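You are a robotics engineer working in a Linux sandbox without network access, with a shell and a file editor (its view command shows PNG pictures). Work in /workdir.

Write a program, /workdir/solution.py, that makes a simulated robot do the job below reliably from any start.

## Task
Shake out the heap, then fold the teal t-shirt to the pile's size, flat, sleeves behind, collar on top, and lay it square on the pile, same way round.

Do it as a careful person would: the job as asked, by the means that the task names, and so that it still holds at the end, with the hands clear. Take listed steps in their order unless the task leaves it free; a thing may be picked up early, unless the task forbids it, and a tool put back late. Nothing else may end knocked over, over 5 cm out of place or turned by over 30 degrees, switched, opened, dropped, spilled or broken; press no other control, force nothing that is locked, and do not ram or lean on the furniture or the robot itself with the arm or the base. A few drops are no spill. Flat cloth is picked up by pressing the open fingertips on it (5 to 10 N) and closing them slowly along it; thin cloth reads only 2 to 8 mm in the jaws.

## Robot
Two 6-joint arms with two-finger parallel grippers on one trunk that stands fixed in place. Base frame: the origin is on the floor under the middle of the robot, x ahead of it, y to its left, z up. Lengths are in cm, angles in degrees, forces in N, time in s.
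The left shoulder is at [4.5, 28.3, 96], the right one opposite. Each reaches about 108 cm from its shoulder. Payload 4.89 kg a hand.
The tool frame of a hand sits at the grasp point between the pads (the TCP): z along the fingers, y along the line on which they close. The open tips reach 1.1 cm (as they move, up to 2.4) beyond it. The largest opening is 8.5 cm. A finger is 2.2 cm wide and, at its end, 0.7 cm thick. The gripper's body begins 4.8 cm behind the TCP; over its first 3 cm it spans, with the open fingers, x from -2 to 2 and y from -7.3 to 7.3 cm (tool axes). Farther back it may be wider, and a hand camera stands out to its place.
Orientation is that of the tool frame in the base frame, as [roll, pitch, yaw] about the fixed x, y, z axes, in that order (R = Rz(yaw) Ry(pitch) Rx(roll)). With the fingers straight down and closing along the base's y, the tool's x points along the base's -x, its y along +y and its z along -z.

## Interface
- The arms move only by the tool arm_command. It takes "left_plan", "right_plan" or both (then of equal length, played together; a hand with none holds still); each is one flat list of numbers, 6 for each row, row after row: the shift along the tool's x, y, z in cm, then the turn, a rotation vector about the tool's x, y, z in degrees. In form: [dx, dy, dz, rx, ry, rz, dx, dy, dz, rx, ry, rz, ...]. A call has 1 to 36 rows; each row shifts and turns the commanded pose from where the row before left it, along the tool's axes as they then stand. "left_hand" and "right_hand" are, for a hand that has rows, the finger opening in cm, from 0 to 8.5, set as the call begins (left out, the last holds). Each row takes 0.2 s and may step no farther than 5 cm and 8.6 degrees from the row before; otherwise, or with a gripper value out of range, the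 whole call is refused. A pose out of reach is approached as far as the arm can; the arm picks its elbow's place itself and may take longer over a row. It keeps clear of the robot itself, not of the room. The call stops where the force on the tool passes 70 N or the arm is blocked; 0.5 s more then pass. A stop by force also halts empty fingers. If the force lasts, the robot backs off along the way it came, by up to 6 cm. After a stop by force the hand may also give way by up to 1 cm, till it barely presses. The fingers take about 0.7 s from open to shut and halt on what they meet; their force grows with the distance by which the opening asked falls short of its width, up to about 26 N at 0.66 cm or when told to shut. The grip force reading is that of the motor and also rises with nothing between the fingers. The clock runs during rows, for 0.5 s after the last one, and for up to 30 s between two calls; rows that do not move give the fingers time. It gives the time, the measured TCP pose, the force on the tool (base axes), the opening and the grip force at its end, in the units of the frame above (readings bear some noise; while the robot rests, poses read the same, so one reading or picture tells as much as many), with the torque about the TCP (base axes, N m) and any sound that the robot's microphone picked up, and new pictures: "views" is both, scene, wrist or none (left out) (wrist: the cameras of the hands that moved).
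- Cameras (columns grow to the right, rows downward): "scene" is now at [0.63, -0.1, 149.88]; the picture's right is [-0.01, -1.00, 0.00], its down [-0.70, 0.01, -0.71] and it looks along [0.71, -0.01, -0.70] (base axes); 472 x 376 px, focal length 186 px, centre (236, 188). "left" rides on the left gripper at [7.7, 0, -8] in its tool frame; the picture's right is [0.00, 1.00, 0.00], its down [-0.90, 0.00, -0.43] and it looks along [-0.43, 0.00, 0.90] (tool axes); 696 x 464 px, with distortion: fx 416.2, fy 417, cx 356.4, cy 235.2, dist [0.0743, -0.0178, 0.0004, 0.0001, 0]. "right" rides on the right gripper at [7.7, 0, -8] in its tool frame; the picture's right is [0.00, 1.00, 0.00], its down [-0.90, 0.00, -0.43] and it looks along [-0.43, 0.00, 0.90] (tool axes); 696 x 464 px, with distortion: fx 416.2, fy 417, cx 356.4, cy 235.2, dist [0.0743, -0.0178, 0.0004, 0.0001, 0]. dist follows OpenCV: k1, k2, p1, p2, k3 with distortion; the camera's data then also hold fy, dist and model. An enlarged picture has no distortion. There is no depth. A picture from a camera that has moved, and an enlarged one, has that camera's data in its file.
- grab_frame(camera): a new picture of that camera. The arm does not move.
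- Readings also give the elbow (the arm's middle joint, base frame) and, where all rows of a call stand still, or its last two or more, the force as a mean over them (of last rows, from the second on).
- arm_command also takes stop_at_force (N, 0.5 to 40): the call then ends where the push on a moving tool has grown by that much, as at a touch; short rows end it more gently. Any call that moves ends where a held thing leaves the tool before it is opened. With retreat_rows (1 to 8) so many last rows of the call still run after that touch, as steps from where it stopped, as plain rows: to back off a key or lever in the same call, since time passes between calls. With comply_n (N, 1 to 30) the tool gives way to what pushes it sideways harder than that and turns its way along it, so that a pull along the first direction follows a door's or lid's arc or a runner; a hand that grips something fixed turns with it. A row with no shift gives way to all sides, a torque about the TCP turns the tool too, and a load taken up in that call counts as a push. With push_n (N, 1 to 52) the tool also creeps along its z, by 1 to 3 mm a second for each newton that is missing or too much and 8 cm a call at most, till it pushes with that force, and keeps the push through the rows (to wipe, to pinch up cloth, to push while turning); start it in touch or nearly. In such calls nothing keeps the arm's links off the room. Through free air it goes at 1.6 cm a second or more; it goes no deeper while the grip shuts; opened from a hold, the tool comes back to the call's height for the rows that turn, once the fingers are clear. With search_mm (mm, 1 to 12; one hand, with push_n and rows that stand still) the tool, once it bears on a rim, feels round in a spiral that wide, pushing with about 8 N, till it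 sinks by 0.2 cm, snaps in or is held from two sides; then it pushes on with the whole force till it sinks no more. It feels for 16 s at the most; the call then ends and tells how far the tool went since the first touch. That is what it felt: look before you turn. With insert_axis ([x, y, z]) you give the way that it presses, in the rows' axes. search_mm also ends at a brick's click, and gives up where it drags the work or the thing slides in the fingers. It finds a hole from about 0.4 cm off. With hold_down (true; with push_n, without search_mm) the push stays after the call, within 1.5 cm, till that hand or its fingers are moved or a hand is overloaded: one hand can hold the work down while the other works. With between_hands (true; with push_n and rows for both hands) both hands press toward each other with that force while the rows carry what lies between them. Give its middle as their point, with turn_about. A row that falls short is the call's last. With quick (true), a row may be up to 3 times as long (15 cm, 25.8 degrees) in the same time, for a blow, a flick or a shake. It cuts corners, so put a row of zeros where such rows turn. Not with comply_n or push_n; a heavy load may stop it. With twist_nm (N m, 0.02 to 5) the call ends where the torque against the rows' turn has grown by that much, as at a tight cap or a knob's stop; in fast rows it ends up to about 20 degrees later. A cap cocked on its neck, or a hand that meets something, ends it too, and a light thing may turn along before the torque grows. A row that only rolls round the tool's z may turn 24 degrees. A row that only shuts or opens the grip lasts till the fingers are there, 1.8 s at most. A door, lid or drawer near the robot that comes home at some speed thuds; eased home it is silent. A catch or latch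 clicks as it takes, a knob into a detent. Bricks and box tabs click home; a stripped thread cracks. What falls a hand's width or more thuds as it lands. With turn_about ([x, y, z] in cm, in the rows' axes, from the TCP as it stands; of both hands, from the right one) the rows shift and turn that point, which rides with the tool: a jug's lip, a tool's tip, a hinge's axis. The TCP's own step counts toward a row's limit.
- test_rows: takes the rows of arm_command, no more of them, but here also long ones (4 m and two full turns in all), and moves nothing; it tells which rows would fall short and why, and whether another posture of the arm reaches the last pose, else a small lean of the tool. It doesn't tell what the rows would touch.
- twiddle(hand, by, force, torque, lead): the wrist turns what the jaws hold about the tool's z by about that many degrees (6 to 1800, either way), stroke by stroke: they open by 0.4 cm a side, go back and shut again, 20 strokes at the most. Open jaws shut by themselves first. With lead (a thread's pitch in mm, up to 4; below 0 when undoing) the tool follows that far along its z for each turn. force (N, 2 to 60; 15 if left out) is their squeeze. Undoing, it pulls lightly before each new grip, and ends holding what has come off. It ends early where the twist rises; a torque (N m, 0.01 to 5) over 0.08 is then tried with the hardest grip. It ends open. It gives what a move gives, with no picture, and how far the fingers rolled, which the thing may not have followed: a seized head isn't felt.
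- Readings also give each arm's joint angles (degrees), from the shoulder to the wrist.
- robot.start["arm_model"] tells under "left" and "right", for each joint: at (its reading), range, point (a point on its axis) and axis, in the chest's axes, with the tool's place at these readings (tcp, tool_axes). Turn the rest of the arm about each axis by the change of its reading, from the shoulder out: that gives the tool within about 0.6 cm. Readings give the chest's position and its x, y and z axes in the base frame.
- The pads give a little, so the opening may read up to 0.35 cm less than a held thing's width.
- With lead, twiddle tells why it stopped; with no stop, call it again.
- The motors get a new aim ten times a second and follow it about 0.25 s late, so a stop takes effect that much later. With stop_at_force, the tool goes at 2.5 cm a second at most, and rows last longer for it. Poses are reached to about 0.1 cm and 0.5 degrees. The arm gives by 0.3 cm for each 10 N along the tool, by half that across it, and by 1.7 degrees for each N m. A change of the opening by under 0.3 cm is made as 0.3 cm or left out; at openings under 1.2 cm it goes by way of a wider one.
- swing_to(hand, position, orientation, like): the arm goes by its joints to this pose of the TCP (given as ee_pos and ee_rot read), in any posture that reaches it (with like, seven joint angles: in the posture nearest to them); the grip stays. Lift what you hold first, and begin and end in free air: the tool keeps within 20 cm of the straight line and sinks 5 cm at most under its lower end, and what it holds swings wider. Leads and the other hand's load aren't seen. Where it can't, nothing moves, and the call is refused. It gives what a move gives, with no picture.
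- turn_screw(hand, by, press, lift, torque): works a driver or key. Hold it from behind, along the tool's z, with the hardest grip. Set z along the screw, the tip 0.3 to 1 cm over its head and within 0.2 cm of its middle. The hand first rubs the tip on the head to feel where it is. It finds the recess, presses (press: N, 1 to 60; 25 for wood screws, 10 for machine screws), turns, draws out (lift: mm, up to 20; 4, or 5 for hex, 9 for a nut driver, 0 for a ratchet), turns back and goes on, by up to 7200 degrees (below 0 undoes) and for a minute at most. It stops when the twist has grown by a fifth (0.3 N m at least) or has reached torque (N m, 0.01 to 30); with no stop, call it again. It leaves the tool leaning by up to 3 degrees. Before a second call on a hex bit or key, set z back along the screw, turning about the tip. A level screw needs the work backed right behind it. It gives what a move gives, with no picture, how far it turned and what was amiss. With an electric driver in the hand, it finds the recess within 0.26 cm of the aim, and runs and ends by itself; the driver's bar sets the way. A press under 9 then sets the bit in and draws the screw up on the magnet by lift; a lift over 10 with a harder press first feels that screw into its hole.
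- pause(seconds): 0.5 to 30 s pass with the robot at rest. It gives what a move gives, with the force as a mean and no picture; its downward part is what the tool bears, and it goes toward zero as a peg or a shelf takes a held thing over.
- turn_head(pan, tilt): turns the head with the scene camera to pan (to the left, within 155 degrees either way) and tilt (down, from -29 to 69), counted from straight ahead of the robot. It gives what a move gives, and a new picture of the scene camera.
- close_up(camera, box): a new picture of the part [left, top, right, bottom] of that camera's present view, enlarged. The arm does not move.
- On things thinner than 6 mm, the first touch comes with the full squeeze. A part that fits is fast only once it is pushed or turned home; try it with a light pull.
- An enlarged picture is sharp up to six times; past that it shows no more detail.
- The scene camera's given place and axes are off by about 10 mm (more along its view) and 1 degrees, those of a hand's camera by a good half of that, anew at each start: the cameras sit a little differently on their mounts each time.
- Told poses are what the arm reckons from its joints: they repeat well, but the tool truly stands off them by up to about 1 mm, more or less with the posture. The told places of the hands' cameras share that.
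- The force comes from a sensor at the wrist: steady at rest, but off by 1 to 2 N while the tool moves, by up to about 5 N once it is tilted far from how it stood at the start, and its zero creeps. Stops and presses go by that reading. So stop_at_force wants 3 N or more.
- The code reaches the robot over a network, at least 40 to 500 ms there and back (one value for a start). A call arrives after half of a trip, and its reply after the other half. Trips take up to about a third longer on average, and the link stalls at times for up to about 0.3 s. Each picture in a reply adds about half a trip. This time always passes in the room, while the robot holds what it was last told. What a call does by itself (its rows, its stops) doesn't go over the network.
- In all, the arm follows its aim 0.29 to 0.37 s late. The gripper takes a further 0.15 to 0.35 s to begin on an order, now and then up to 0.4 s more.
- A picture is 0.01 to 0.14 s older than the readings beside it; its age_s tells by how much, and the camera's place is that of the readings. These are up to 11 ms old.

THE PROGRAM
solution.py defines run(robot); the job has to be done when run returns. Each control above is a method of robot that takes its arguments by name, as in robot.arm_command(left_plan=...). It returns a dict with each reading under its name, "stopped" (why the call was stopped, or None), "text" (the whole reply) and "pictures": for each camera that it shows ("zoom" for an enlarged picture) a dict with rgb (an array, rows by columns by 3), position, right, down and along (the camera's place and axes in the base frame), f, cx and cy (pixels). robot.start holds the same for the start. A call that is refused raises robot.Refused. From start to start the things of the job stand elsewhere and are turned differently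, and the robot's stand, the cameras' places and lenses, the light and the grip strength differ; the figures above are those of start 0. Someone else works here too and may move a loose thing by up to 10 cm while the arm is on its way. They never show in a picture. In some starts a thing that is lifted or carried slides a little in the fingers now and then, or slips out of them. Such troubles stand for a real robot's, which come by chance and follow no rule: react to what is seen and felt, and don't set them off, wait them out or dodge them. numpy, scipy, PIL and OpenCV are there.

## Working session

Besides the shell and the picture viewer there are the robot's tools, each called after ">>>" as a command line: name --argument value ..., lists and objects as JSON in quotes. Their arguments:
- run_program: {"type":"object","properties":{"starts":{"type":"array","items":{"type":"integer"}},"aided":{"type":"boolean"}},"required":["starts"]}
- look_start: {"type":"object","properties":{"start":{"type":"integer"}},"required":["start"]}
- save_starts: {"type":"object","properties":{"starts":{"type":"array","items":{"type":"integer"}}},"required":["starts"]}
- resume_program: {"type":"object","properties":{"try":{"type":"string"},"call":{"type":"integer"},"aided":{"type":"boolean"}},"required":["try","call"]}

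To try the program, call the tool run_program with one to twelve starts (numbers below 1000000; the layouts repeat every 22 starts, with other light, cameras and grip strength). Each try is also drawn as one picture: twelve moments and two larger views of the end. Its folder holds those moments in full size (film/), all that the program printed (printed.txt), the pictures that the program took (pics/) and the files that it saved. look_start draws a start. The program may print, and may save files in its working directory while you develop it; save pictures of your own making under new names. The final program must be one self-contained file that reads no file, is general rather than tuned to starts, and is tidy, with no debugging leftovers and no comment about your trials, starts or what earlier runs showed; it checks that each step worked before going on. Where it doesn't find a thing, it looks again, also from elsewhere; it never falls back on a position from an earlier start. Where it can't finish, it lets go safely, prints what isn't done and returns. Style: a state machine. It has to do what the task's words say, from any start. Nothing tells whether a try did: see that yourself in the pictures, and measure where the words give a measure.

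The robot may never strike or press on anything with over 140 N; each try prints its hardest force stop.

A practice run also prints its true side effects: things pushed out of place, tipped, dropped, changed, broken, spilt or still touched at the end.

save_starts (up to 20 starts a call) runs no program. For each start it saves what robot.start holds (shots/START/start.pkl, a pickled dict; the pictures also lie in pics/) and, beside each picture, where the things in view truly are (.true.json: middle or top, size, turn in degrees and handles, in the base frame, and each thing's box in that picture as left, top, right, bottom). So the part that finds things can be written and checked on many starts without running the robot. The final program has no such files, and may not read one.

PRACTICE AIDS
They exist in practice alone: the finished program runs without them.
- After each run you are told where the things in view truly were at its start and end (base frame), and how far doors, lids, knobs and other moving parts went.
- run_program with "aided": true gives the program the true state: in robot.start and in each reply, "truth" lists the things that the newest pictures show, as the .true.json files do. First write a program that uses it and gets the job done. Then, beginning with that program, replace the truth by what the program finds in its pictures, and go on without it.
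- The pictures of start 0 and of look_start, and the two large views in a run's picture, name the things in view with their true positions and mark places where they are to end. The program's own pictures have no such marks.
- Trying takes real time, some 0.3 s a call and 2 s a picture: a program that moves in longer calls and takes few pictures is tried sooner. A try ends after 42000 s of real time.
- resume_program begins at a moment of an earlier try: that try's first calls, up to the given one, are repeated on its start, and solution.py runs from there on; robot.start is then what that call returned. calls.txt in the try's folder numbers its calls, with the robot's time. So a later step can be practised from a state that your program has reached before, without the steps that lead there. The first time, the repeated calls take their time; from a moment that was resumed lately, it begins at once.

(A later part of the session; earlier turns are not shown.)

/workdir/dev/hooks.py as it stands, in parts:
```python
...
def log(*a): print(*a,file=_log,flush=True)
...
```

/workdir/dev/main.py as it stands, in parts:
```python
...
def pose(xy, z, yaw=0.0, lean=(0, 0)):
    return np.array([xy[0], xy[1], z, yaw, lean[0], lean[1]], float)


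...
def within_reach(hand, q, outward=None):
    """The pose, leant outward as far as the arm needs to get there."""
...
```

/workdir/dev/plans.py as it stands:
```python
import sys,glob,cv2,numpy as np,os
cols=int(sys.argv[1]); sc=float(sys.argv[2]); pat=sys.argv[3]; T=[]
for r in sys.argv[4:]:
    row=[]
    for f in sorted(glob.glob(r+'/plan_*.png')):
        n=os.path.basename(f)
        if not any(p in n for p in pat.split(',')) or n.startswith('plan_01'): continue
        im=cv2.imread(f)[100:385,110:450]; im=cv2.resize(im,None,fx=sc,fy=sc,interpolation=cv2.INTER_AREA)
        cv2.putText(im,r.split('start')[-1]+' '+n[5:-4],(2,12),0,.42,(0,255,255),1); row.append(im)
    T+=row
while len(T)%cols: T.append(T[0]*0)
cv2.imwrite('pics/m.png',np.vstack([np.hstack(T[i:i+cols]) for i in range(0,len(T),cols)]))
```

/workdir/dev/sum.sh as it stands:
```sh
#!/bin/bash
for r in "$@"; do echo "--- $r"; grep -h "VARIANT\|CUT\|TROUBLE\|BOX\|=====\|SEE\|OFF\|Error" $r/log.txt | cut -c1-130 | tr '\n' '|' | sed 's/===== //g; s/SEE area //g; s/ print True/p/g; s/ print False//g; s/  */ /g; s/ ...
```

>>> run_program --starts '[58,59,60,61,62,63,64,65,66,67,68,69]' --aided true

```text
start 58: the program ran to its end; ended at 297 s after 124 calls; force stops 0; side effects: none; picture: runs/023_start58/film.png
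truly, at the start (base frame, cm): small teal t-shirt middle [73.5, 2.5, 76.2], its own corners (two of the hem, then the upper outer ends) [[67.4, 2.1, 73.1], [70.9, 1.5, 73.2], [76.9, -6.7, 73.1], [68.4, 10.0, 73.1]], the middle of its top edge [83.2, 0.7, 73.2], 21% lying open; folded small t-shirt middle [90.1, -35.6, 76.1], turned -99.0 degrees; folded small t-shirt middle [90.0, -35.8, 74.0], turned -101.0 degrees
truly, at the end (base frame, cm): small teal t-shirt middle [85.5, 11.5, 73.6], its own corners (two of the hem, then the upper outer ends) [[62.6, 26.2, 73.2], [64.8, -5.7, 73.2], [96.2, -11.0, 74.4], [92.0, 32.4, 74.3]], the middle of its top edge [91.8, 12.2, 73.6], 81% lying open

start 59: the program ran to its end; ended at 296 s after 128 calls; force stops 0; side effects: none; picture: runs/023_start59/film.png
truly, at the start (base frame, cm): small teal t-shirt middle [73.5, 2.5, 76.2], its own corners (two of the hem, then the upper outer ends) [[67.4, 2.1, 73.1], [70.9, 1.5, 73.2], [76.9, -6.7, 73.1], [68.4, 10.0, 73.1]], the middle of its top edge [83.2, 0.7, 73.2], 21% lying open
truly, at the end (base frame, cm): small teal t-shirt middle [82.8, -41.8, 78.7], its own corners (two of the hem, then the upper outer ends) [[89.6, -36.1, 77.3], [90.1, -43.3, 77.9], [88.1, -40.1, 78.8], [85.7, -40.2, 77.6]], the middle of its top edge [93.9, -38.7, 77.3], 27% lying open; folded small t-shirt middle [83.2, -41.7, 76.1], turned -76.0 degrees; folded small t-shirt middle [83.9, -40.5, 74.0], turned -78.0 degrees

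start 60: the program ran to its end; ended at 281 s after 128 calls; force stops 0; side effects: none; picture: runs/023_start60/film.png
truly, at the start (base frame, cm): small teal t-shirt middle [73.5, 2.5, 76.2], its own corners (two of the hem, then the upper outer ends) [[67.3, 2.1, 73.1], [70.9, 1.6, 73.2], [76.9, -6.7, 73.1], [68.4, 10.0, 73.1]], the middle of its top edge [83.2, 0.8, 73.2], 21% lying open; folded small t-shirt middle [81.2, -38.3, 76.1], turned -105.0 degrees; folded small t-shirt middle [81.1, -38.0, 74.0], turned -107.0 degrees
truly, at the end (base frame, cm): small teal t-shirt middle [80.3, -38.1, 78.6], its own corners (two of the hem, then the upper outer ends) [[90.5, -35.4, 77.5], [86.6, -41.3, 77.7], [85.9, -35.5, 79.2], [83.4, -39.4, 77.9]], the middle of its top edge [91.4, -40.7, 77.4], 28% lying open; folded small t-shirt middle [81.2, -38.4, 76.1], turned -102.0 degrees; folded small t-shirt middle [81.8, -38.6, 74.0], turned -104.0 degrees

start 61: the program ran to its end; ended at 293 s after 127 calls; force stops 0; side effects: none; picture: runs/023_start61/film.png
truly, at the start (base frame, cm): small teal t-shirt middle [73.5, 2.5, 76.2], its own corners (two of the hem, then the upper outer ends) [[67.4, 2.1, 73.1], [70.9, 1.5, 73.2], [76.9, -6.7, 73.1], [68.4, 10.0, 73.1]], the middle of its top edge [83.2, 0.7, 73.2], 21% lying open; folded small t-shirt middle [79.2, -39.8, 76.1], turned -107.0 degrees; folded small t-shirt middle [79.0, -39.4, 74.0], turned -109.0 degrees
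truly, at the end (base frame, cm): small teal t-shirt middle [89.0, 12.9, 73.6], its own corners (two of the hem, then the upper outer ends) [[69.0, 30.1, 73.3], [67.3, -1.8, 73.7], [98.7, -8.5, 73.9], [100.2, 30.6, 74.8]], the middle of its top edge [91.2, 12.6, 73.6], 73% lying open

start 62: the program ran to its end; ended at 274 s after 127 calls; force stops 0; side effects: none; picture: runs/023_start62/film.png
truly, at the start (base frame, cm): small teal t-shirt middle [73.5, 2.5, 76.2], its own corners (two of the hem, then the upper outer ends) [[67.4, 2.1, 73.1], [70.9, 1.5, 73.2], [76.9, -6.7, 73.1], [68.4, 10.0, 73.1]], the middle of its top edge [83.2, 0.7, 73.2], 21% lying open; folded small t-shirt middle [86.4, -30.3, 76.1], turned -112.0 degrees; folded small t-shirt middle [86.2, -29.5, 74.0], turned -115.0 degrees
truly, at the end (base frame, cm): small teal t-shirt middle [85.3, -30.2, 78.6], its own corners (two of the hem, then the upper outer ends) [[93.0, -31.2, 77.3], [91.2, -33.8, 77.4], [88.7, -27.7, 78.8], [88.8, -33.0, 78.5]], the middle of its top edge [95.8, -34.8, 77.3], 27% lying open

start 63: the program ran to its end; ended at 286 s after 109 calls; force stops 0; side effects: none; picture: runs/023_start63/film.png
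truly, at the start (base frame, cm): small teal t-shirt middle [73.5, 2.5, 76.2], its own corners (two of the hem, then the upper outer ends) [[67.4, 2.1, 73.1], [70.9, 1.5, 73.2], [76.9, -6.7, 73.1], [68.4, 10.0, 73.1]], the middle of its top edge [83.2, 0.7, 73.2], 21% lying open; folded small t-shirt middle [84.9, -24.6, 76.1], turned -86.0 degrees; folded small t-shirt middle [84.9, -24.1, 74.0], turned -89.0 degrees
truly, at the end (base frame, cm): small teal t-shirt middle [83.8, -24.6, 78.7], its own corners (two of the hem, then the upper outer ends) [[90.7, -20.3, 78.2], [89.3, -26.9, 77.9], [87.9, -22.4, 78.8], [86.6, -26.2, 78.5]], the middle of its top edge [95.7, -24.5, 77.3], 27% lying open

start 64: the program ran to its end; ended at 272 s after 115 calls; force stops 0; side effects: none; picture: runs/023_start64/film.png
truly, at the start (base frame, cm): small teal t-shirt middle [73.5, 2.5, 76.2], its own corners (two of the hem, then the upper outer ends) [[67.4, 2.1, 73.1], [70.9, 1.5, 73.2], [76.9, -6.7, 73.1], [68.4, 10.0, 73.1]], the middle of its top edge [83.2, 0.7, 73.2], 21% lying open; folded small t-shirt middle [90.7, -26.9, 76.1], turned -66.0 degrees; folded small t-shirt middle [90.4, -26.8, 74.0], turned -68.0 degrees
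truly, at the end (base frame, cm): small teal t-shirt middle [89.8, -27.4, 78.6], its own corners (two of the hem, then the upper outer ends) [[95.4, -22.1, 78.1], [96.2, -27.3, 78.3], [95.1, -22.7, 79.1], [93.8, -25.3, 77.7]], the middle of its top edge [100.3, -23.1, 77.3], 29% lying open

start 65: the program ran to its end; ended at 286 s after 131 calls; force stops 0; side effects: none; picture: runs/023_start65/film.png
truly, at the start (base frame, cm): small teal t-shirt middle [73.5, 2.5, 76.2], its own corners (two of the hem, then the upper outer ends) [[67.4, 2.1, 73.1], [70.9, 1.5, 73.2], [76.9, -6.7, 73.1], [68.4, 10.0, 73.1]], the middle of its top edge [83.2, 0.7, 73.2], 21% lying open; folded small t-shirt middle [89.2, -25.5, 76.1], turned -102.0 degrees; folded small t-shirt middle [89.0, -25.4, 74.0], turned -105.0 degrees
truly, at the end (base frame, cm): small teal t-shirt middle [88.3, -25.4, 78.6], its own corners (two of the hem, then the upper outer ends) [[97.2, -24.3, 77.3], [93.2, -32.1, 78.3], [92.3, -23.3, 79.4], [93.1, -27.7, 77.9]], the middle of its top edge [99.7, -26.9, 77.3], 29% lying open

start 66: the program ran to its end; ended at 279 s after 120 calls; force stops 0; side effects: none; picture: runs/023_start66/film.png
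truly, at the start (base frame, cm): small teal t-shirt middle [73.5, 2.5, 76.2], its own corners (two of the hem, then the upper outer ends) [[67.4, 2.1, 73.1], [70.9, 1.5, 73.2], [76.9, -6.7, 73.1], [68.4, 10.0, 73.1]], the middle of its top edge [83.2, 0.7, 73.2], 21% lying open; folded small t-shirt middle [87.8, -32.7, 76.1], turned -66.0 degrees; folded small t-shirt middle [87.5, -32.6, 74.0], turned -68.0 degrees
truly, at the end (base frame, cm): small teal t-shirt middle [87.2, -33.0, 78.3], its own corners (two of the hem, then the upper outer ends) [[91.9, -27.0, 77.3], [96.3, -34.9, 77.6], [90.9, -28.0, 78.3], [90.6, -31.3, 77.7]], the middle of its top edge [99.0, -29.0, 77.3], 31% lying open

start 67: the program ran to its end; ended at 307 s after 130 calls; force stops 0; side effects: none; picture: runs/023_start67/film.png
truly, at the start (base frame, cm): small teal t-shirt middle [73.5, 2.5, 76.2], its own corners (two of the hem, then the upper outer ends) [[67.4, 2.1, 73.1], [70.9, 1.5, 73.2], [76.9, -6.7, 73.1], [68.4, 10.0, 73.1]], the middle of its top edge [83.2, 0.7, 73.2], 21% lying open; folded small t-shirt middle [90.4, -28.5, 76.1], turned -109.0 degrees; folded small t-shirt middle [90.2, -27.9, 74.0], turned -112.0 degrees; narrow chimney middle [70.0, -70.5, 76.5], turned -90.0 degrees
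truly, at the end (base frame, cm): small teal t-shirt middle [89.5, -28.3, 78.3], its own corners (two of the hem, then the upper outer ends) [[98.7, -26.7, 77.6], [93.2, -37.3, 77.8], [95.7, -25.8, 78.7], [93.5, -30.1, 77.6]], the middle of its top edge [101.3, -31.4, 76.9], 29% lying open

start 68: the program ran to its end; ended at 233 s after 107 calls; force stops 0; side effects: none; picture: runs/023_start68/film.png
truly, at the start (base frame, cm): small teal t-shirt middle [73.5, 2.5, 76.2], its own corners (two of the hem, then the upper outer ends) [[67.3, 2.1, 73.1], [70.9, 1.6, 73.2], [76.9, -6.7, 73.1], [68.4, 10.0, 73.1]], the middle of its top edge [83.2, 0.8, 73.2], 21% lying open; folded small t-shirt middle [80.4, -31.3, 76.1], turned -72.0 degrees; folded small t-shirt middle [80.2, -30.7, 74.0], turned -75.0 degrees
truly, at the end (base frame, cm): small teal t-shirt middle [79.4, -31.7, 78.6], its own corners (two of the hem, then the upper outer ends) [[85.7, -26.2, 77.3], [84.9, -37.4, 79.0], [82.4, -27.6, 79.8], [85.0, -31.2, 77.8]], the middle of its top edge [89.8, -28.4, 77.3], 29% lying open; folded small t-shirt middle [80.4, -31.3, 76.1], turned -72.0 degrees; folded small t-shirt middle [80.2, -30.7, 74.0], turned -75.0 degrees

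start 69: the program ran to its end; ended at 227 s after 108 calls; force stops 0; side effects: none; picture: runs/023_start69/film.png
truly, at the start (base frame, cm): small teal t-shirt middle [73.5, 2.5, 76.2], its own corners (two of the hem, then the upper outer ends) [[67.4, 2.1, 73.1], [70.9, 1.5, 73.2], [76.9, -6.7, 73.1], [68.4, 10.0, 73.1]], the middle of its top edge [83.2, 0.7, 73.2], 21% lying open; folded small t-shirt middle [77.6, -40.1, 76.1], turned -88.0 degrees; folded small t-shirt middle [77.4, -39.7, 74.0], turned -91.0 degrees
truly, at the end (base frame, cm): small teal t-shirt middle [77.0, -39.8, 78.6], its own corners (two of the hem, then the upper outer ends) [[85.1, -32.6, 77.4], [83.9, -46.0, 78.4], [83.8, -37.0, 78.0], [80.6, -39.8, 78.8]], the middle of its top edge [88.1, -38.5, 77.3], 29% lying open; folded small t-shirt middle [77.6, -40.1, 76.1], turned -88.0 degrees; folded small t-shirt middle [77.4, -39.7, 74.0], turned -91.0 degrees
```

```bash
cd /workdir; dev/sum.sh runs/023_start*; for r in runs/023_start*; do echo -n "$r "; grep -h "^SIDE" $r/log.txt | sed "s/'box.*//; s/'name': 'small teal t-shirt', //; s/'corners.*'top_z'/top/; s/'own_c.*//" | tr '\n' ' '; echo; done; grep -h CWD runs/023_start58/log.txt; python3 dev/plans.py 5 0.85 look runs/023_start58 runs/023_start61
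```

```text
--- runs/023_start58
VARIANT {'force': True, 'crease': 1, 'pat': 0.5}|look|302|shake_out|look|966|lay_by_hem|look|1384|lay_by_shoulders|look|1116|lay_by_hem|look|1313|shake_out|look|1048|lay_by_hem|look|1403|lay_by_shoulders|look|1213p|CUT|
--- runs/023_start59
VARIANT {'force': False, 'crease': 1, 'pat': 0.5}|look|306p|shake_out|look|1000p|lay_by_shoulders|look|1353p|fold_left_side|1030p|BOX [103.7 12.7] -1.6 [-43.5 -20.8] [-0.3 8.9]|fold_right_side|711p|BOX [81.4 13. ] -1.0 [-21.7 -8.8] [21.7 8.8]|draw_pile_near|fold_in_half|730p|BOX [81.6 12.8] -1.0 [-21.7 -9.1] [21.7 9.1]|pat_flat|inspect|OFF [0.3 0. ] 4.0|BOX [ 76.9 -43.2] 18.1 [-11.7 -9.4] [11.7 9.4]|put_pile_back|inspect|OFF [0.3 0. ] 5.0|BOX [ 83.4 -41.6] 19.1 [-11.7 -9.4] [11.7 9.4]|
--- runs/023_start60
VARIANT {'force': True, 'crease': 1, 'pat': 0.5}|look|304p|shake_out|look|957p|lay_by_shoulders|look|1391p|fold_left_side|1059p|BOX [104.1 12.7] -2.1 [-44.3 -22.4] [-0.1 9.1]|fold_right_side|768p|BOX [81.6 13.3] -2.5 [-21.9 -9.8] [21.9 9.8]|draw_pile_near|fold_in_half|777p|BOX [81.8 13.2] -2.5 [-21.9 -9.9] [21.9 9.9]|pat_flat|inspect|OFF [0.4 0.1] 0.5|BOX [ 77.7 -37.5] -11.4 [-11.6 -9.6] [11.6 9.6]|put_pile_back|inspect|OFF [0.5 0.1] 1.0|BOX [ 81.7 -38.3] -10.9 [-11.6 -9.5] [11.6 9.5]|
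--- runs/023_start61
VARIANT {'force': True, 'crease': 0, 'pat': -0.3}|look|294|shake_out|look|976|lay_by_hem|look|1358|lay_by_shoulders|look|1166p|lay_by_hem|look|1310|shake_out|look|990|lay_by_hem|look|1346|lay_by_shoulders|look|1083|CUT|
--- runs/023_start62
VARIANT {'force': False, 'crease': 0, 'pat': 0.5}|look|306|shake_out|look|1039p|lay_by_shoulders|look|1386p|fold_left_side|1035p|BOX [103.8 12.9] -1.3 [-44. -21.5] [-0.1 8.7]|fold_right_side|747p|BOX [81.6 12.8] -2.0 [-21.8 -9.6] [21.8 9.6]|draw_pile_near|fold_in_half|747p|BOX [81.7 12.9] -2.0 [-21.8 -9.6] [21.8 9.6]|pat_flat|inspect|OFF [ 0.2 -0.1] 0.5|BOX [ 81.4 -28.9] -19.0 [-11.3 -9.1] [11.3 9.1]|put_pile_back|inspect|OFF [0.2 0. ] 1.5|BOX [ 86.2 -30.5] -18.0 [-11.4 -9.1] [11.4 9.1]|
--- runs/023_start63
VARIANT {'force': True, 'crease': 0, 'pat': 0.5}|look|306|shake_out|look|1058p|lay_by_shoulders|look|1423p|fold_left_side|1058p|BOX [103.3 13. ] -0.8 [-43.9 -23. ] [-0. 9.]|fold_right_side|735p|BOX [81.2 12.6] -1.5 [-21.8 -9.4] [21.8 9.4]|draw_pile_near|fold_in_half|736p|BOX [81.2 12.6] -1.5 [-21.8 -9.5] [21.8 9.5]|pat_flat|inspect|OFF [0.4 0.1] -0.5|BOX [ 85.1 -24.5] 3.4 [-11.7 -9.1] [11.7 9.1]|
--- runs/023_start64
VARIANT {'force': True, 'crease': 1, 'pat': 0.5}|look|303|shake_out|look|1037p|lay_by_shoulders|look|1386p|fold_left_side|1046p|BOX [103.5 12.9] -1.2 [-43.5 -23.4] [-0.2 8.3]|fold_right_side|720p|BOX [81.2 12.6] -1.5 [-21.6 -9.1] [21.6 9.1]|draw_pile_near|fold_in_half|733p|BOX [81.4 12.6] -1.0 [-21.5 -9.2] [21.5 9.2]|pat_flat|inspect|OFF [ 0.3 -0. ] -0.5|BOX [ 90.6 -26.8] 24.5 [-11.5 -10.1] [11.5 10.1]|
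--- runs/023_start65
VARIANT {'force': False, 'crease': 1, 'pat': 0.5}|look|302|shake_out|look|1021p|lay_by_shoulders|look|1376p|fold_left_side|1064p|BOX [103.7 13.3] -0.8 [-43.8 -22.9] [-0.2 9.2]|fold_right_side|720p|BOX [81.5 12.8] -2.5 [-21.7 -9.6] [21.7 9.6]|draw_pile_near|fold_in_half|734p|BOX [81.7 12.8] -2.5 [-21.8 -9.6] [21.8 9.6]|pat_flat|inspect|OFF [0.2 0.4] 5.0|BOX [ 86.6 -24.7] -5.7 [-11.5 -9.7] [11.5 9.7]|put_pile_back|inspect|OFF [0. 0.5] 5.0|BOX [ 89. -25.1] -5.7 [-11.5 -9.8] [11.5 9.8]|
--- runs/023_start66
VARIANT {'force': False, 'crease': 0, 'pat': -0.3}|look|306p|shake_out|look|1023p|lay_by_shoulders|look|1365p|lay_by_shoulders|look|1339p|fold_left_side|1062p|BOX [105. 13.1] -2.8 [-43.7 -22.7] [-0.1 9.5]|fold_right_side|743p|BOX [82.7 13.7] -2.5 [-21.5 -9.7] [21.5 9.7]|draw_pile_near|fold_in_half|742p|BOX [82.8 13.8] -2.5 [-21.5 -9.7] [21.5 9.7]|pat_flat|inspect|OFF [ 0.2 -0. ] -1.5|BOX [ 87.9 -32.7] 23.8 [-12. -10.1] [12. 10.1]|
--- runs/023_start67
VARIANT {'force': True, 'crease': 1, 'pat': -0.3}|look|306|shake_out|look|1045p|lay_by_shoulders|look|1394p|fold_left_side|1044p|BOX [102.9 12.4] -1.2 [-43.8 -22.6] [-0.2 8.7]|fold_right_side|727p|BOX [80.6 12.2] -1.5 [-21.6 -9.5] [21.6 9.5]|draw_pile_near|fold_in_half|739p|BOX [80.7 12.2] -1.5 [-21.6 -9.5] [21.6 9.5]|pat_flat|inspect|OFF [ 0.4 -0.1] 0.5|BOX [ 84. -27.2] -14.5 [-11.6 -9.8] [11.6 9.8]|put_pile_back|inspect|OFF [0.2 0.1] 2.5|BOX [ 90.3 -28.6] -12.5 [-11.6 -9.8] [11.6 9.8]|
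--- runs/023_start68
VARIANT {'force': False, 'crease': 0, 'pat': 0.5}|look|305p|shake_out|look|1027p|lay_by_shoulders|look|1378p|fold_left_side|1042p|BOX [104.4 12.6] -1.6 [-43.7 -21.7] [-0.6 9. ]|fold_right_side|733p|BOX [82.2 13.1] -2.5 [-21.7 -9.1] [21.7 9.1]|draw_pile_near|fold_in_half|733p|BOX [82.2 13.1] -2.5 [-21.7 -9.1] [21.7 9.1]|pat_flat|inspect|OFF [ 0. -0.1] 1.0|BOX [ 80.3 -31.4] 19.5 [-11.5 -9.7] [11.5 9.7]|
--- runs/023_start69
VARIANT {'force': True, 'crease': 0, 'pat': 0.5}|look|307p|shake_out|look|1017p|lay_by_shoulders|look|1367p|fold_left_side|1045p|BOX [104.6 12.7] -1.2 [-44. -21.9] [-0.8 9.3]|fold_right_side|752p|BOX [82. 12.7] -1.5 [-21.6 -9.7] [21.6 9.7]|draw_pile_near|fold_in_half|751p|BOX [82. 12.7] -1.5 [-21.6 -9.7] [21.6 9.7]|pat_flat|inspect|OFF [0.4 0.4] 3.0|BOX [ 77.7 -39.7] 5.1 [-11.7 -10.3] [11.7 10.3]|
runs/023_start58 
runs/023_start59 SIDE before {'centre': [76.1, -43.4, 79.1], top: 81.9,  SIDE after {'centre': [82.8, -41.8, 78.7], top: 81.0,  
runs/023_start60 SIDE before {'centre': [76.2, -37.2, 79.0], top: 81.5,  SIDE after {'centre': [80.3, -38.1, 78.6], top: 80.7,  
runs/023_start61 
runs/023_start62 SIDE before {'centre': [80.7, -28.6, 79.0], top: 81.6,  SIDE after {'centre': [85.3, -30.2, 78.6], top: 80.8,  
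runs/023_start63 SIDE before {'centre': [83.8, -24.5, 79.1], top: 81.7,  SIDE after {'centre': [83.8, -24.6, 78.7], top: 80.9,  
runs/023_start64 SIDE before {'centre': [89.8, -27.4, 78.9], top: 81.4,  SIDE after {'centre': [89.8, -27.4, 78.6], top: 80.7,  
runs/023_start65 SIDE before {'centre': [85.7, -24.9, 79.0], top: 81.8,  SIDE after {'centre': [88.3, -25.4, 78.6], top: 80.8,  
runs/023_start66 SIDE before {'centre': [87.1, -33.1, 78.9], top: 81.8,  SIDE after {'centre': [87.2, -33.0, 78.3], top: 80.1,  
runs/023_start67 SIDE before {'centre': [83.1, -26.8, 78.7], top: 80.9,  SIDE after {'centre': [89.5, -28.3, 78.3], top: 80.2,  
runs/023_start68 SIDE before {'centre': [79.4, -31.8, 79.2], top: 82.1,  SIDE after {'centre': [79.4, -31.7, 78.6], top: 81.0,  
runs/023_start69 SIDE before {'centre': [76.9, -39.8, 79.1], top: 81.7,  SIDE after {'centre': [77.0, -39.8, 78.6], top: 80.7,  
CWD /workdir/runs/023_start58
```

View /workdir/pics/m.png

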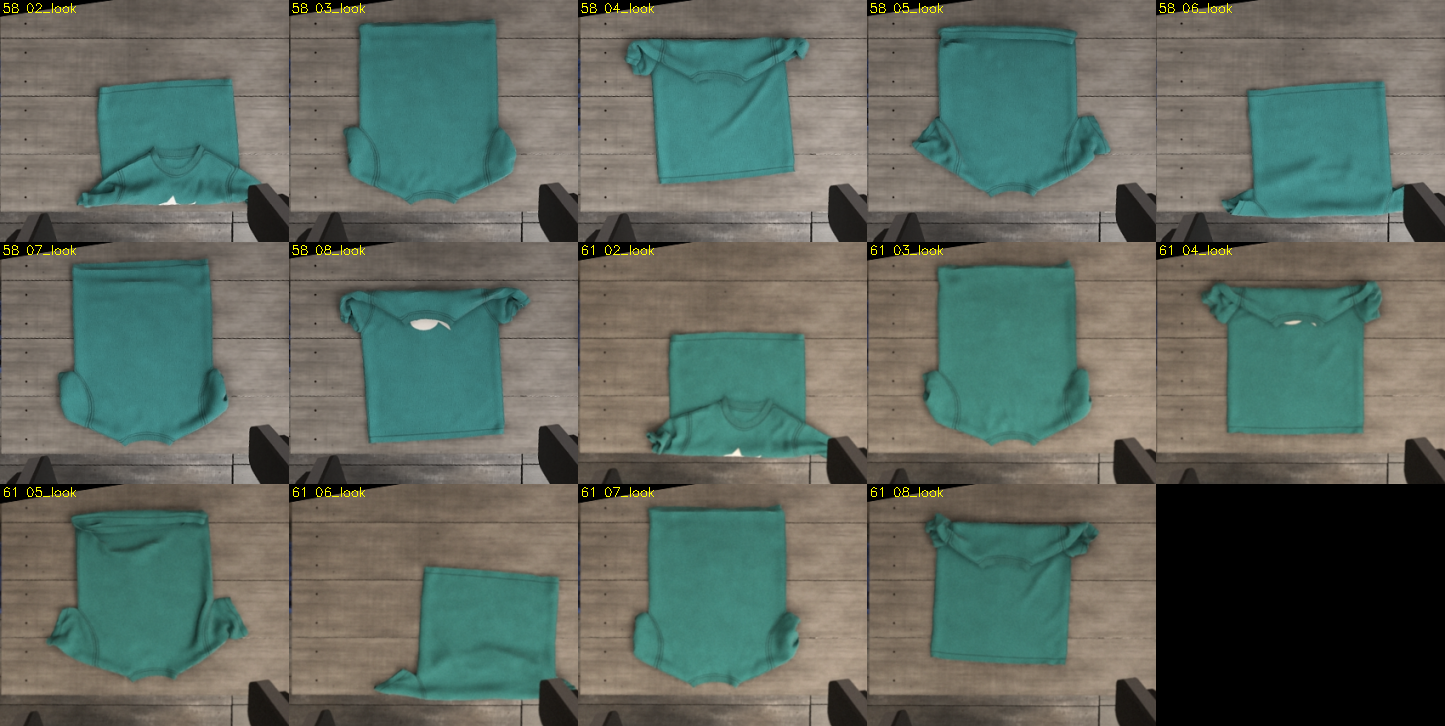

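```bash
cd /workdir; cat > dev/side.py <<'EOF'
import sys,glob,cv2,numpy as np,re
T=[]
for r in sys.argv[1:]:
    fs=sorted(glob.glob(r+'/plan_*insp*.png'))
    if not fs or not glob.glob(r+'/side_after.jpg'): continue
    im=cv2.imread(fs[-1]); r_,g,b=[im[...,i].astype(float) for i in (2,1,0)]
    m=((g-r_>0.22*g+3)&(b-r_>0.12*g)&(b<1.15*g)).astype(np.uint8); n,l,st,c=cv2.connectedComponentsWithStats(m); k=1+np.argmax(st[1:,4])
    im=cv2.resize(cv2.getRectSubPix(im,(160,160),tuple(map(float,c[k]))),(290,290),interpolation=cv2.INTER_CUBIC)
    v=[l for l in open(r+'/log.txt') if 'VARIANT' in l]
    cv2.putText(im,r.split('start')[-1]+' '+(re.sub(r"[{}':]|VARIANT",'',v[0].strip()) if v else ''),(2,14),0,.42,(0,255,255),1)
    T.append(np.hstack([im,cv2.imread(r+'/side_after.jpg')[40:330,110:540]]))
while len(T)%2: T.append(T[0]*0)
cv2.imwrite('pics/m.png',np.vstack([np.hstack(T[i:i+2]) for i in range(0,len(T),2)]))
EOF
python3 dev/side.py runs/023_start*
```

```text
(no output)
```

View /workdir/pics/m.png

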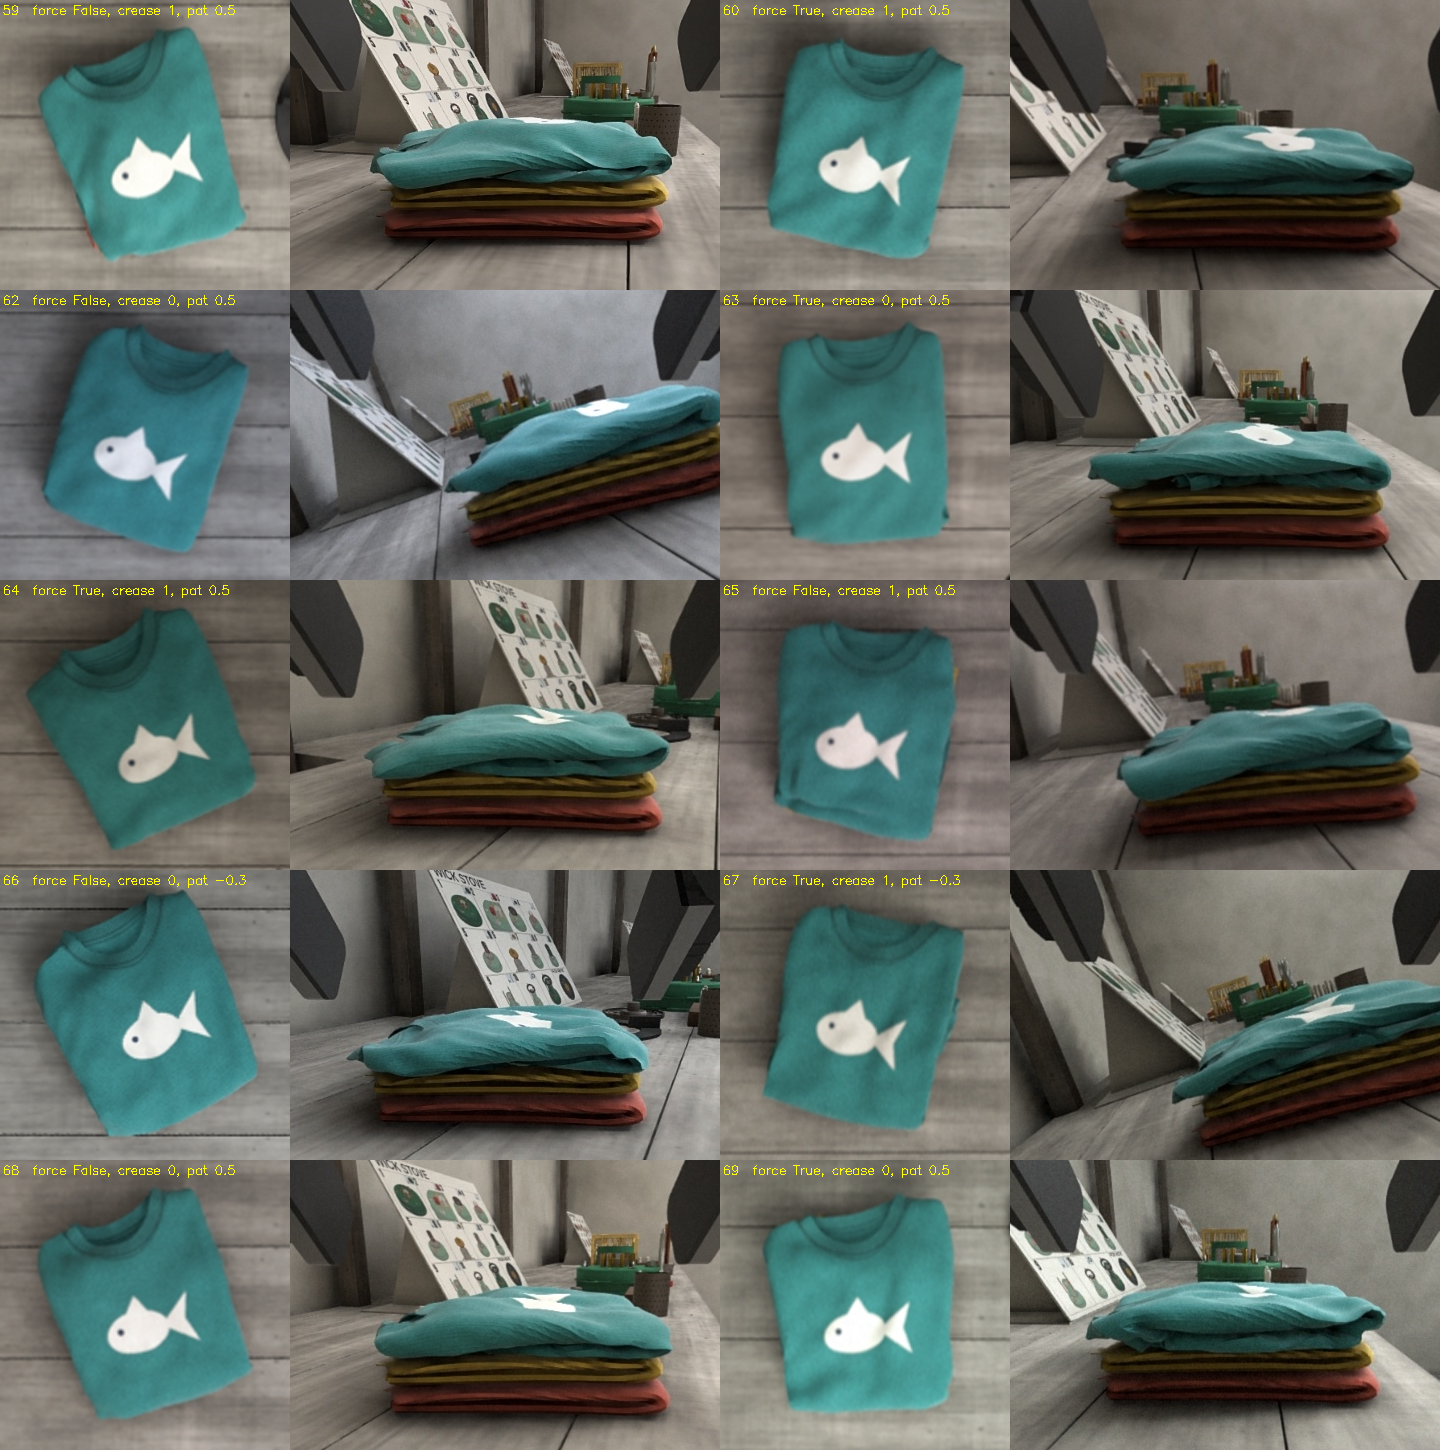

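```bash
cd /workdir; cp dev/main.py dev/main_023.py; grep -n "=====\|^\[[0-9]*\]" runs/023_start58/log.txt | sed -n 36,56p | cut -c1-170; sed -n 38,48p runs/023_start58/calls.txt | cut -c1-150; python3 - <<'EOF'
import sys; sys.path.insert(0,'/workdir/dev'); from main import *
for x in (38,40,41,42,44):
  for z in (40,43,46,49):
    o=[]
    for h,y,yaw in (('left',25.3,-90),('right',-1.3,90)):
        try: r=within_reach(h,pose((59.7+x,y),73+z,yaw)); o.append(round(np.hypot(*r[4:])))
        except Trouble: o.append(None)
    print(x,z,o,end=' | ')
  print()
EOF
```

```text
41:[33] t=59.2 real=17 l:[ 78.2   0.8  73.4 -89.3   0.   -0.3] w3.01 f[-1.0, 0.0, 4.6] 
42:[34] t=61.6 real=44 l:[ 78.2   0.8  73.4 -89.3   0.2  -0.4] w0.48 f[-0.7, 0.4, 8.1] 
43:[35] t=65.7 real=82 l:[ 78.1  23.2 114.7 -89.3  -0.4  -0. ] w0.48 f[0.4, -1.2, 0.8] r:[ 78.1 -17.3 115.   74.5  -0.4   0.1] w0.32 f[-0.1, 0.3, -1.1] 
44:[36] t=66.8 real=20 l:[ 78.1  24.5 115.1 -89.3   0.2   0. ] w0.48 f[0.2, -2.1, -0.5] r:[ 78.  -18.6 114.9  74.5   0.1   0.1] w0.32 f[0.5, 0.9, -0.5] 
45:[37] t=70.0 real=69 l:[ 78.   24.6 115.1 -89.3   0.2   0. ] w0.48 f[0.4, -0.9, 0.1] r:[ 77.9 -18.6 115.   74.5   0.1   0.1] w0.32 f[0.6, 0.8, -0.6] 
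46:[38] t=75.0 real=112 l:[ 62.2  24.2  74.6 -89.4  -0.2  -0. ] w0.45 f[1.1, -0.2, 0.6] r:[ 62.3 -18.2  74.6  74.4  -0.2  -0.2] w0.32 f[0.6, 0.3, 0.2] 
47:[39] t=76.6 real=31 l:[ 62.2  24.2  74.6 -89.4  -0.2  -0. ] w3.55 f[1.1, -0.1, 0.6] r:[ 62.3 -18.2  74.6  74.4  -0.2  -0.2] w3.52 f[0.5, 0.2, 0.2] 
48:[40] t=78.0 real=13 l:[ 62.2  24.2  86.6 -89.4  -0.1  -0. ] w3.55 f[1.2, 0.2, -0.4] r:[ 62.3 -18.1  86.5  74.4  -0.2  -0.2] w3.52 f[0.4, 0.4, -0.8] 
49:===== look
50:[41] t=80.2 real=1 l:[  71.5   10.6  127.9 -172.4   24.6    3.4] w8.48 f[-0.7, -2.6, -1.3] r:[ 75.6 -29.  128.1 156.7  23.2  -9.8] w8.51 f[0.4, -0.2, 1.2] 
51:[42] grab_frame {'camera': 'left'} {'own_corners': [[89.2, 21.3, 74.2], [91.1, -9.8, 73.6], [63.2, -19.5, 73.6], [62.8, 25.9, 73.5]], 'neck': [74.5, 3.1, 73.6], 'lies_
55:===== lay_by_hem
56:[43] t=83.5 real=2 l:[ 87.6  19.1  89.1 -86.1  -0.    0.1] w3.04 f[-0.2, -0.5, 0.7] r:[89.1 -7.6 88.8 93.8  1.8  0.3] w3.01 f[0.3, 0.1, -0.1] 
57:[44] t=85.0 real=6 l:[ 87.6  19.   73.7 -86.1  -0.    0.1] w3.04 f[0.3, -0.5, -0.1] r:[89.5 -7.5 73.9 93.8  0.1  0.3] w3.01 f[0.3, -0.3, -0.5] 
58:[45] t=86.2 real=16 l:[ 87.6  19.   73.2 -86.1   0.1   0.1] w3.04 f[-0.7, -0.2, 3.2] r:[89.5 -7.5 73.3 93.8  0.2  0.3] w3.01 f[0.2, 0.4, 1.7] 
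59:[46] t=92.0 real=128 l:[ 87.7  18.9  73.3 -86.1   0.3   0. ] w0.35 f[-1.1, -0.6, 6.6] r:[89.5 -7.5 73.3 93.8  0.3 -0.1] w0.4 f[1.2, 1.8, 7.1] 
60:[47] t=95.2 real=57 l:[ 74.3  25.5 121.6 -90.4  -0.1  -0.2] w0.35 f[1.2, -1.5, -1.0] r:[ 74.4  -1.6 121.6  89.9  10.    4.2] w0.4 f[0.2, 0.7, -1.0] 
61:[48] t=97.9 real=35 l:[ 74.3  25.5 121.6 -90.4  -0.   -0.2] w0.35 f[0.4, -1.4, -0.5] r:[ 74.5  -1.6 121.6  89.9  10.    4.2] w0.4 f[0.1, 1.0, -1.4] 
62:[49] t=104.6 real=77 l:[102.7  25.6  74.3 -90.2  14.9  -0.3] w0.35 f[-0.7, -2.6, -1.2] r:[102.8  -1.7  74.4  89.8  33.7   8.9] w0.35 f[-0.4, 1.1, -1.2] 
63:[50] t=106.0 real=15 l:[102.7  25.6  74.3 -90.2  14.9  -0.3] w3.52 f[0.0, -1.6, -0.8] r:[102.7  -1.7  74.4  89.8  33.7   8.9] w3.47 f[0.4, 0.6, 1.4] 
64:[51] t=108.3 real=17 l:[ 99.7  25.7  85.8 -90.2  14.9  -0.3] w3.55 f[-0.9, -2.2, -0.5] r:[96.1 -3.4 84.1 89.7 33.8  9.1] w3.47 f[0.5, 0.5, -0.6] 
38 75.0 s arm_command
39 76.6 s arm_command
40 78.0 s arm_command
41 80.2 s arm_command
42 80.5 s grab_frame
43 83.5 s arm_command
44 85.0 s arm_command
45 86.2 s arm_command
46 92.0 s arm_command
47 95.2 s arm_command
48 97.9 s arm_command
38 40 [25, 40] | 38 43 [28, 43] | 38 46 [31, 46] | 38 49 [35, 50] | 
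40 40 [29, 45] | 40 43 [32, 48] | 40 46 [35, 51] | 40 49 [39, 55] | 
41 40 [31, 47] | 41 43 [34, 50] | 41 46 [37, 54] | 41 49 [41, 58] | 
42 40 [33, 50] | 42 43 [36, 53] | 42 46 [39, 57] | 42 49 [43, 61] | 
44 40 [37, 56] | 44 43 [40, 60] | 44 46 [44, 64] | 44 49 [47, 69] | 
```

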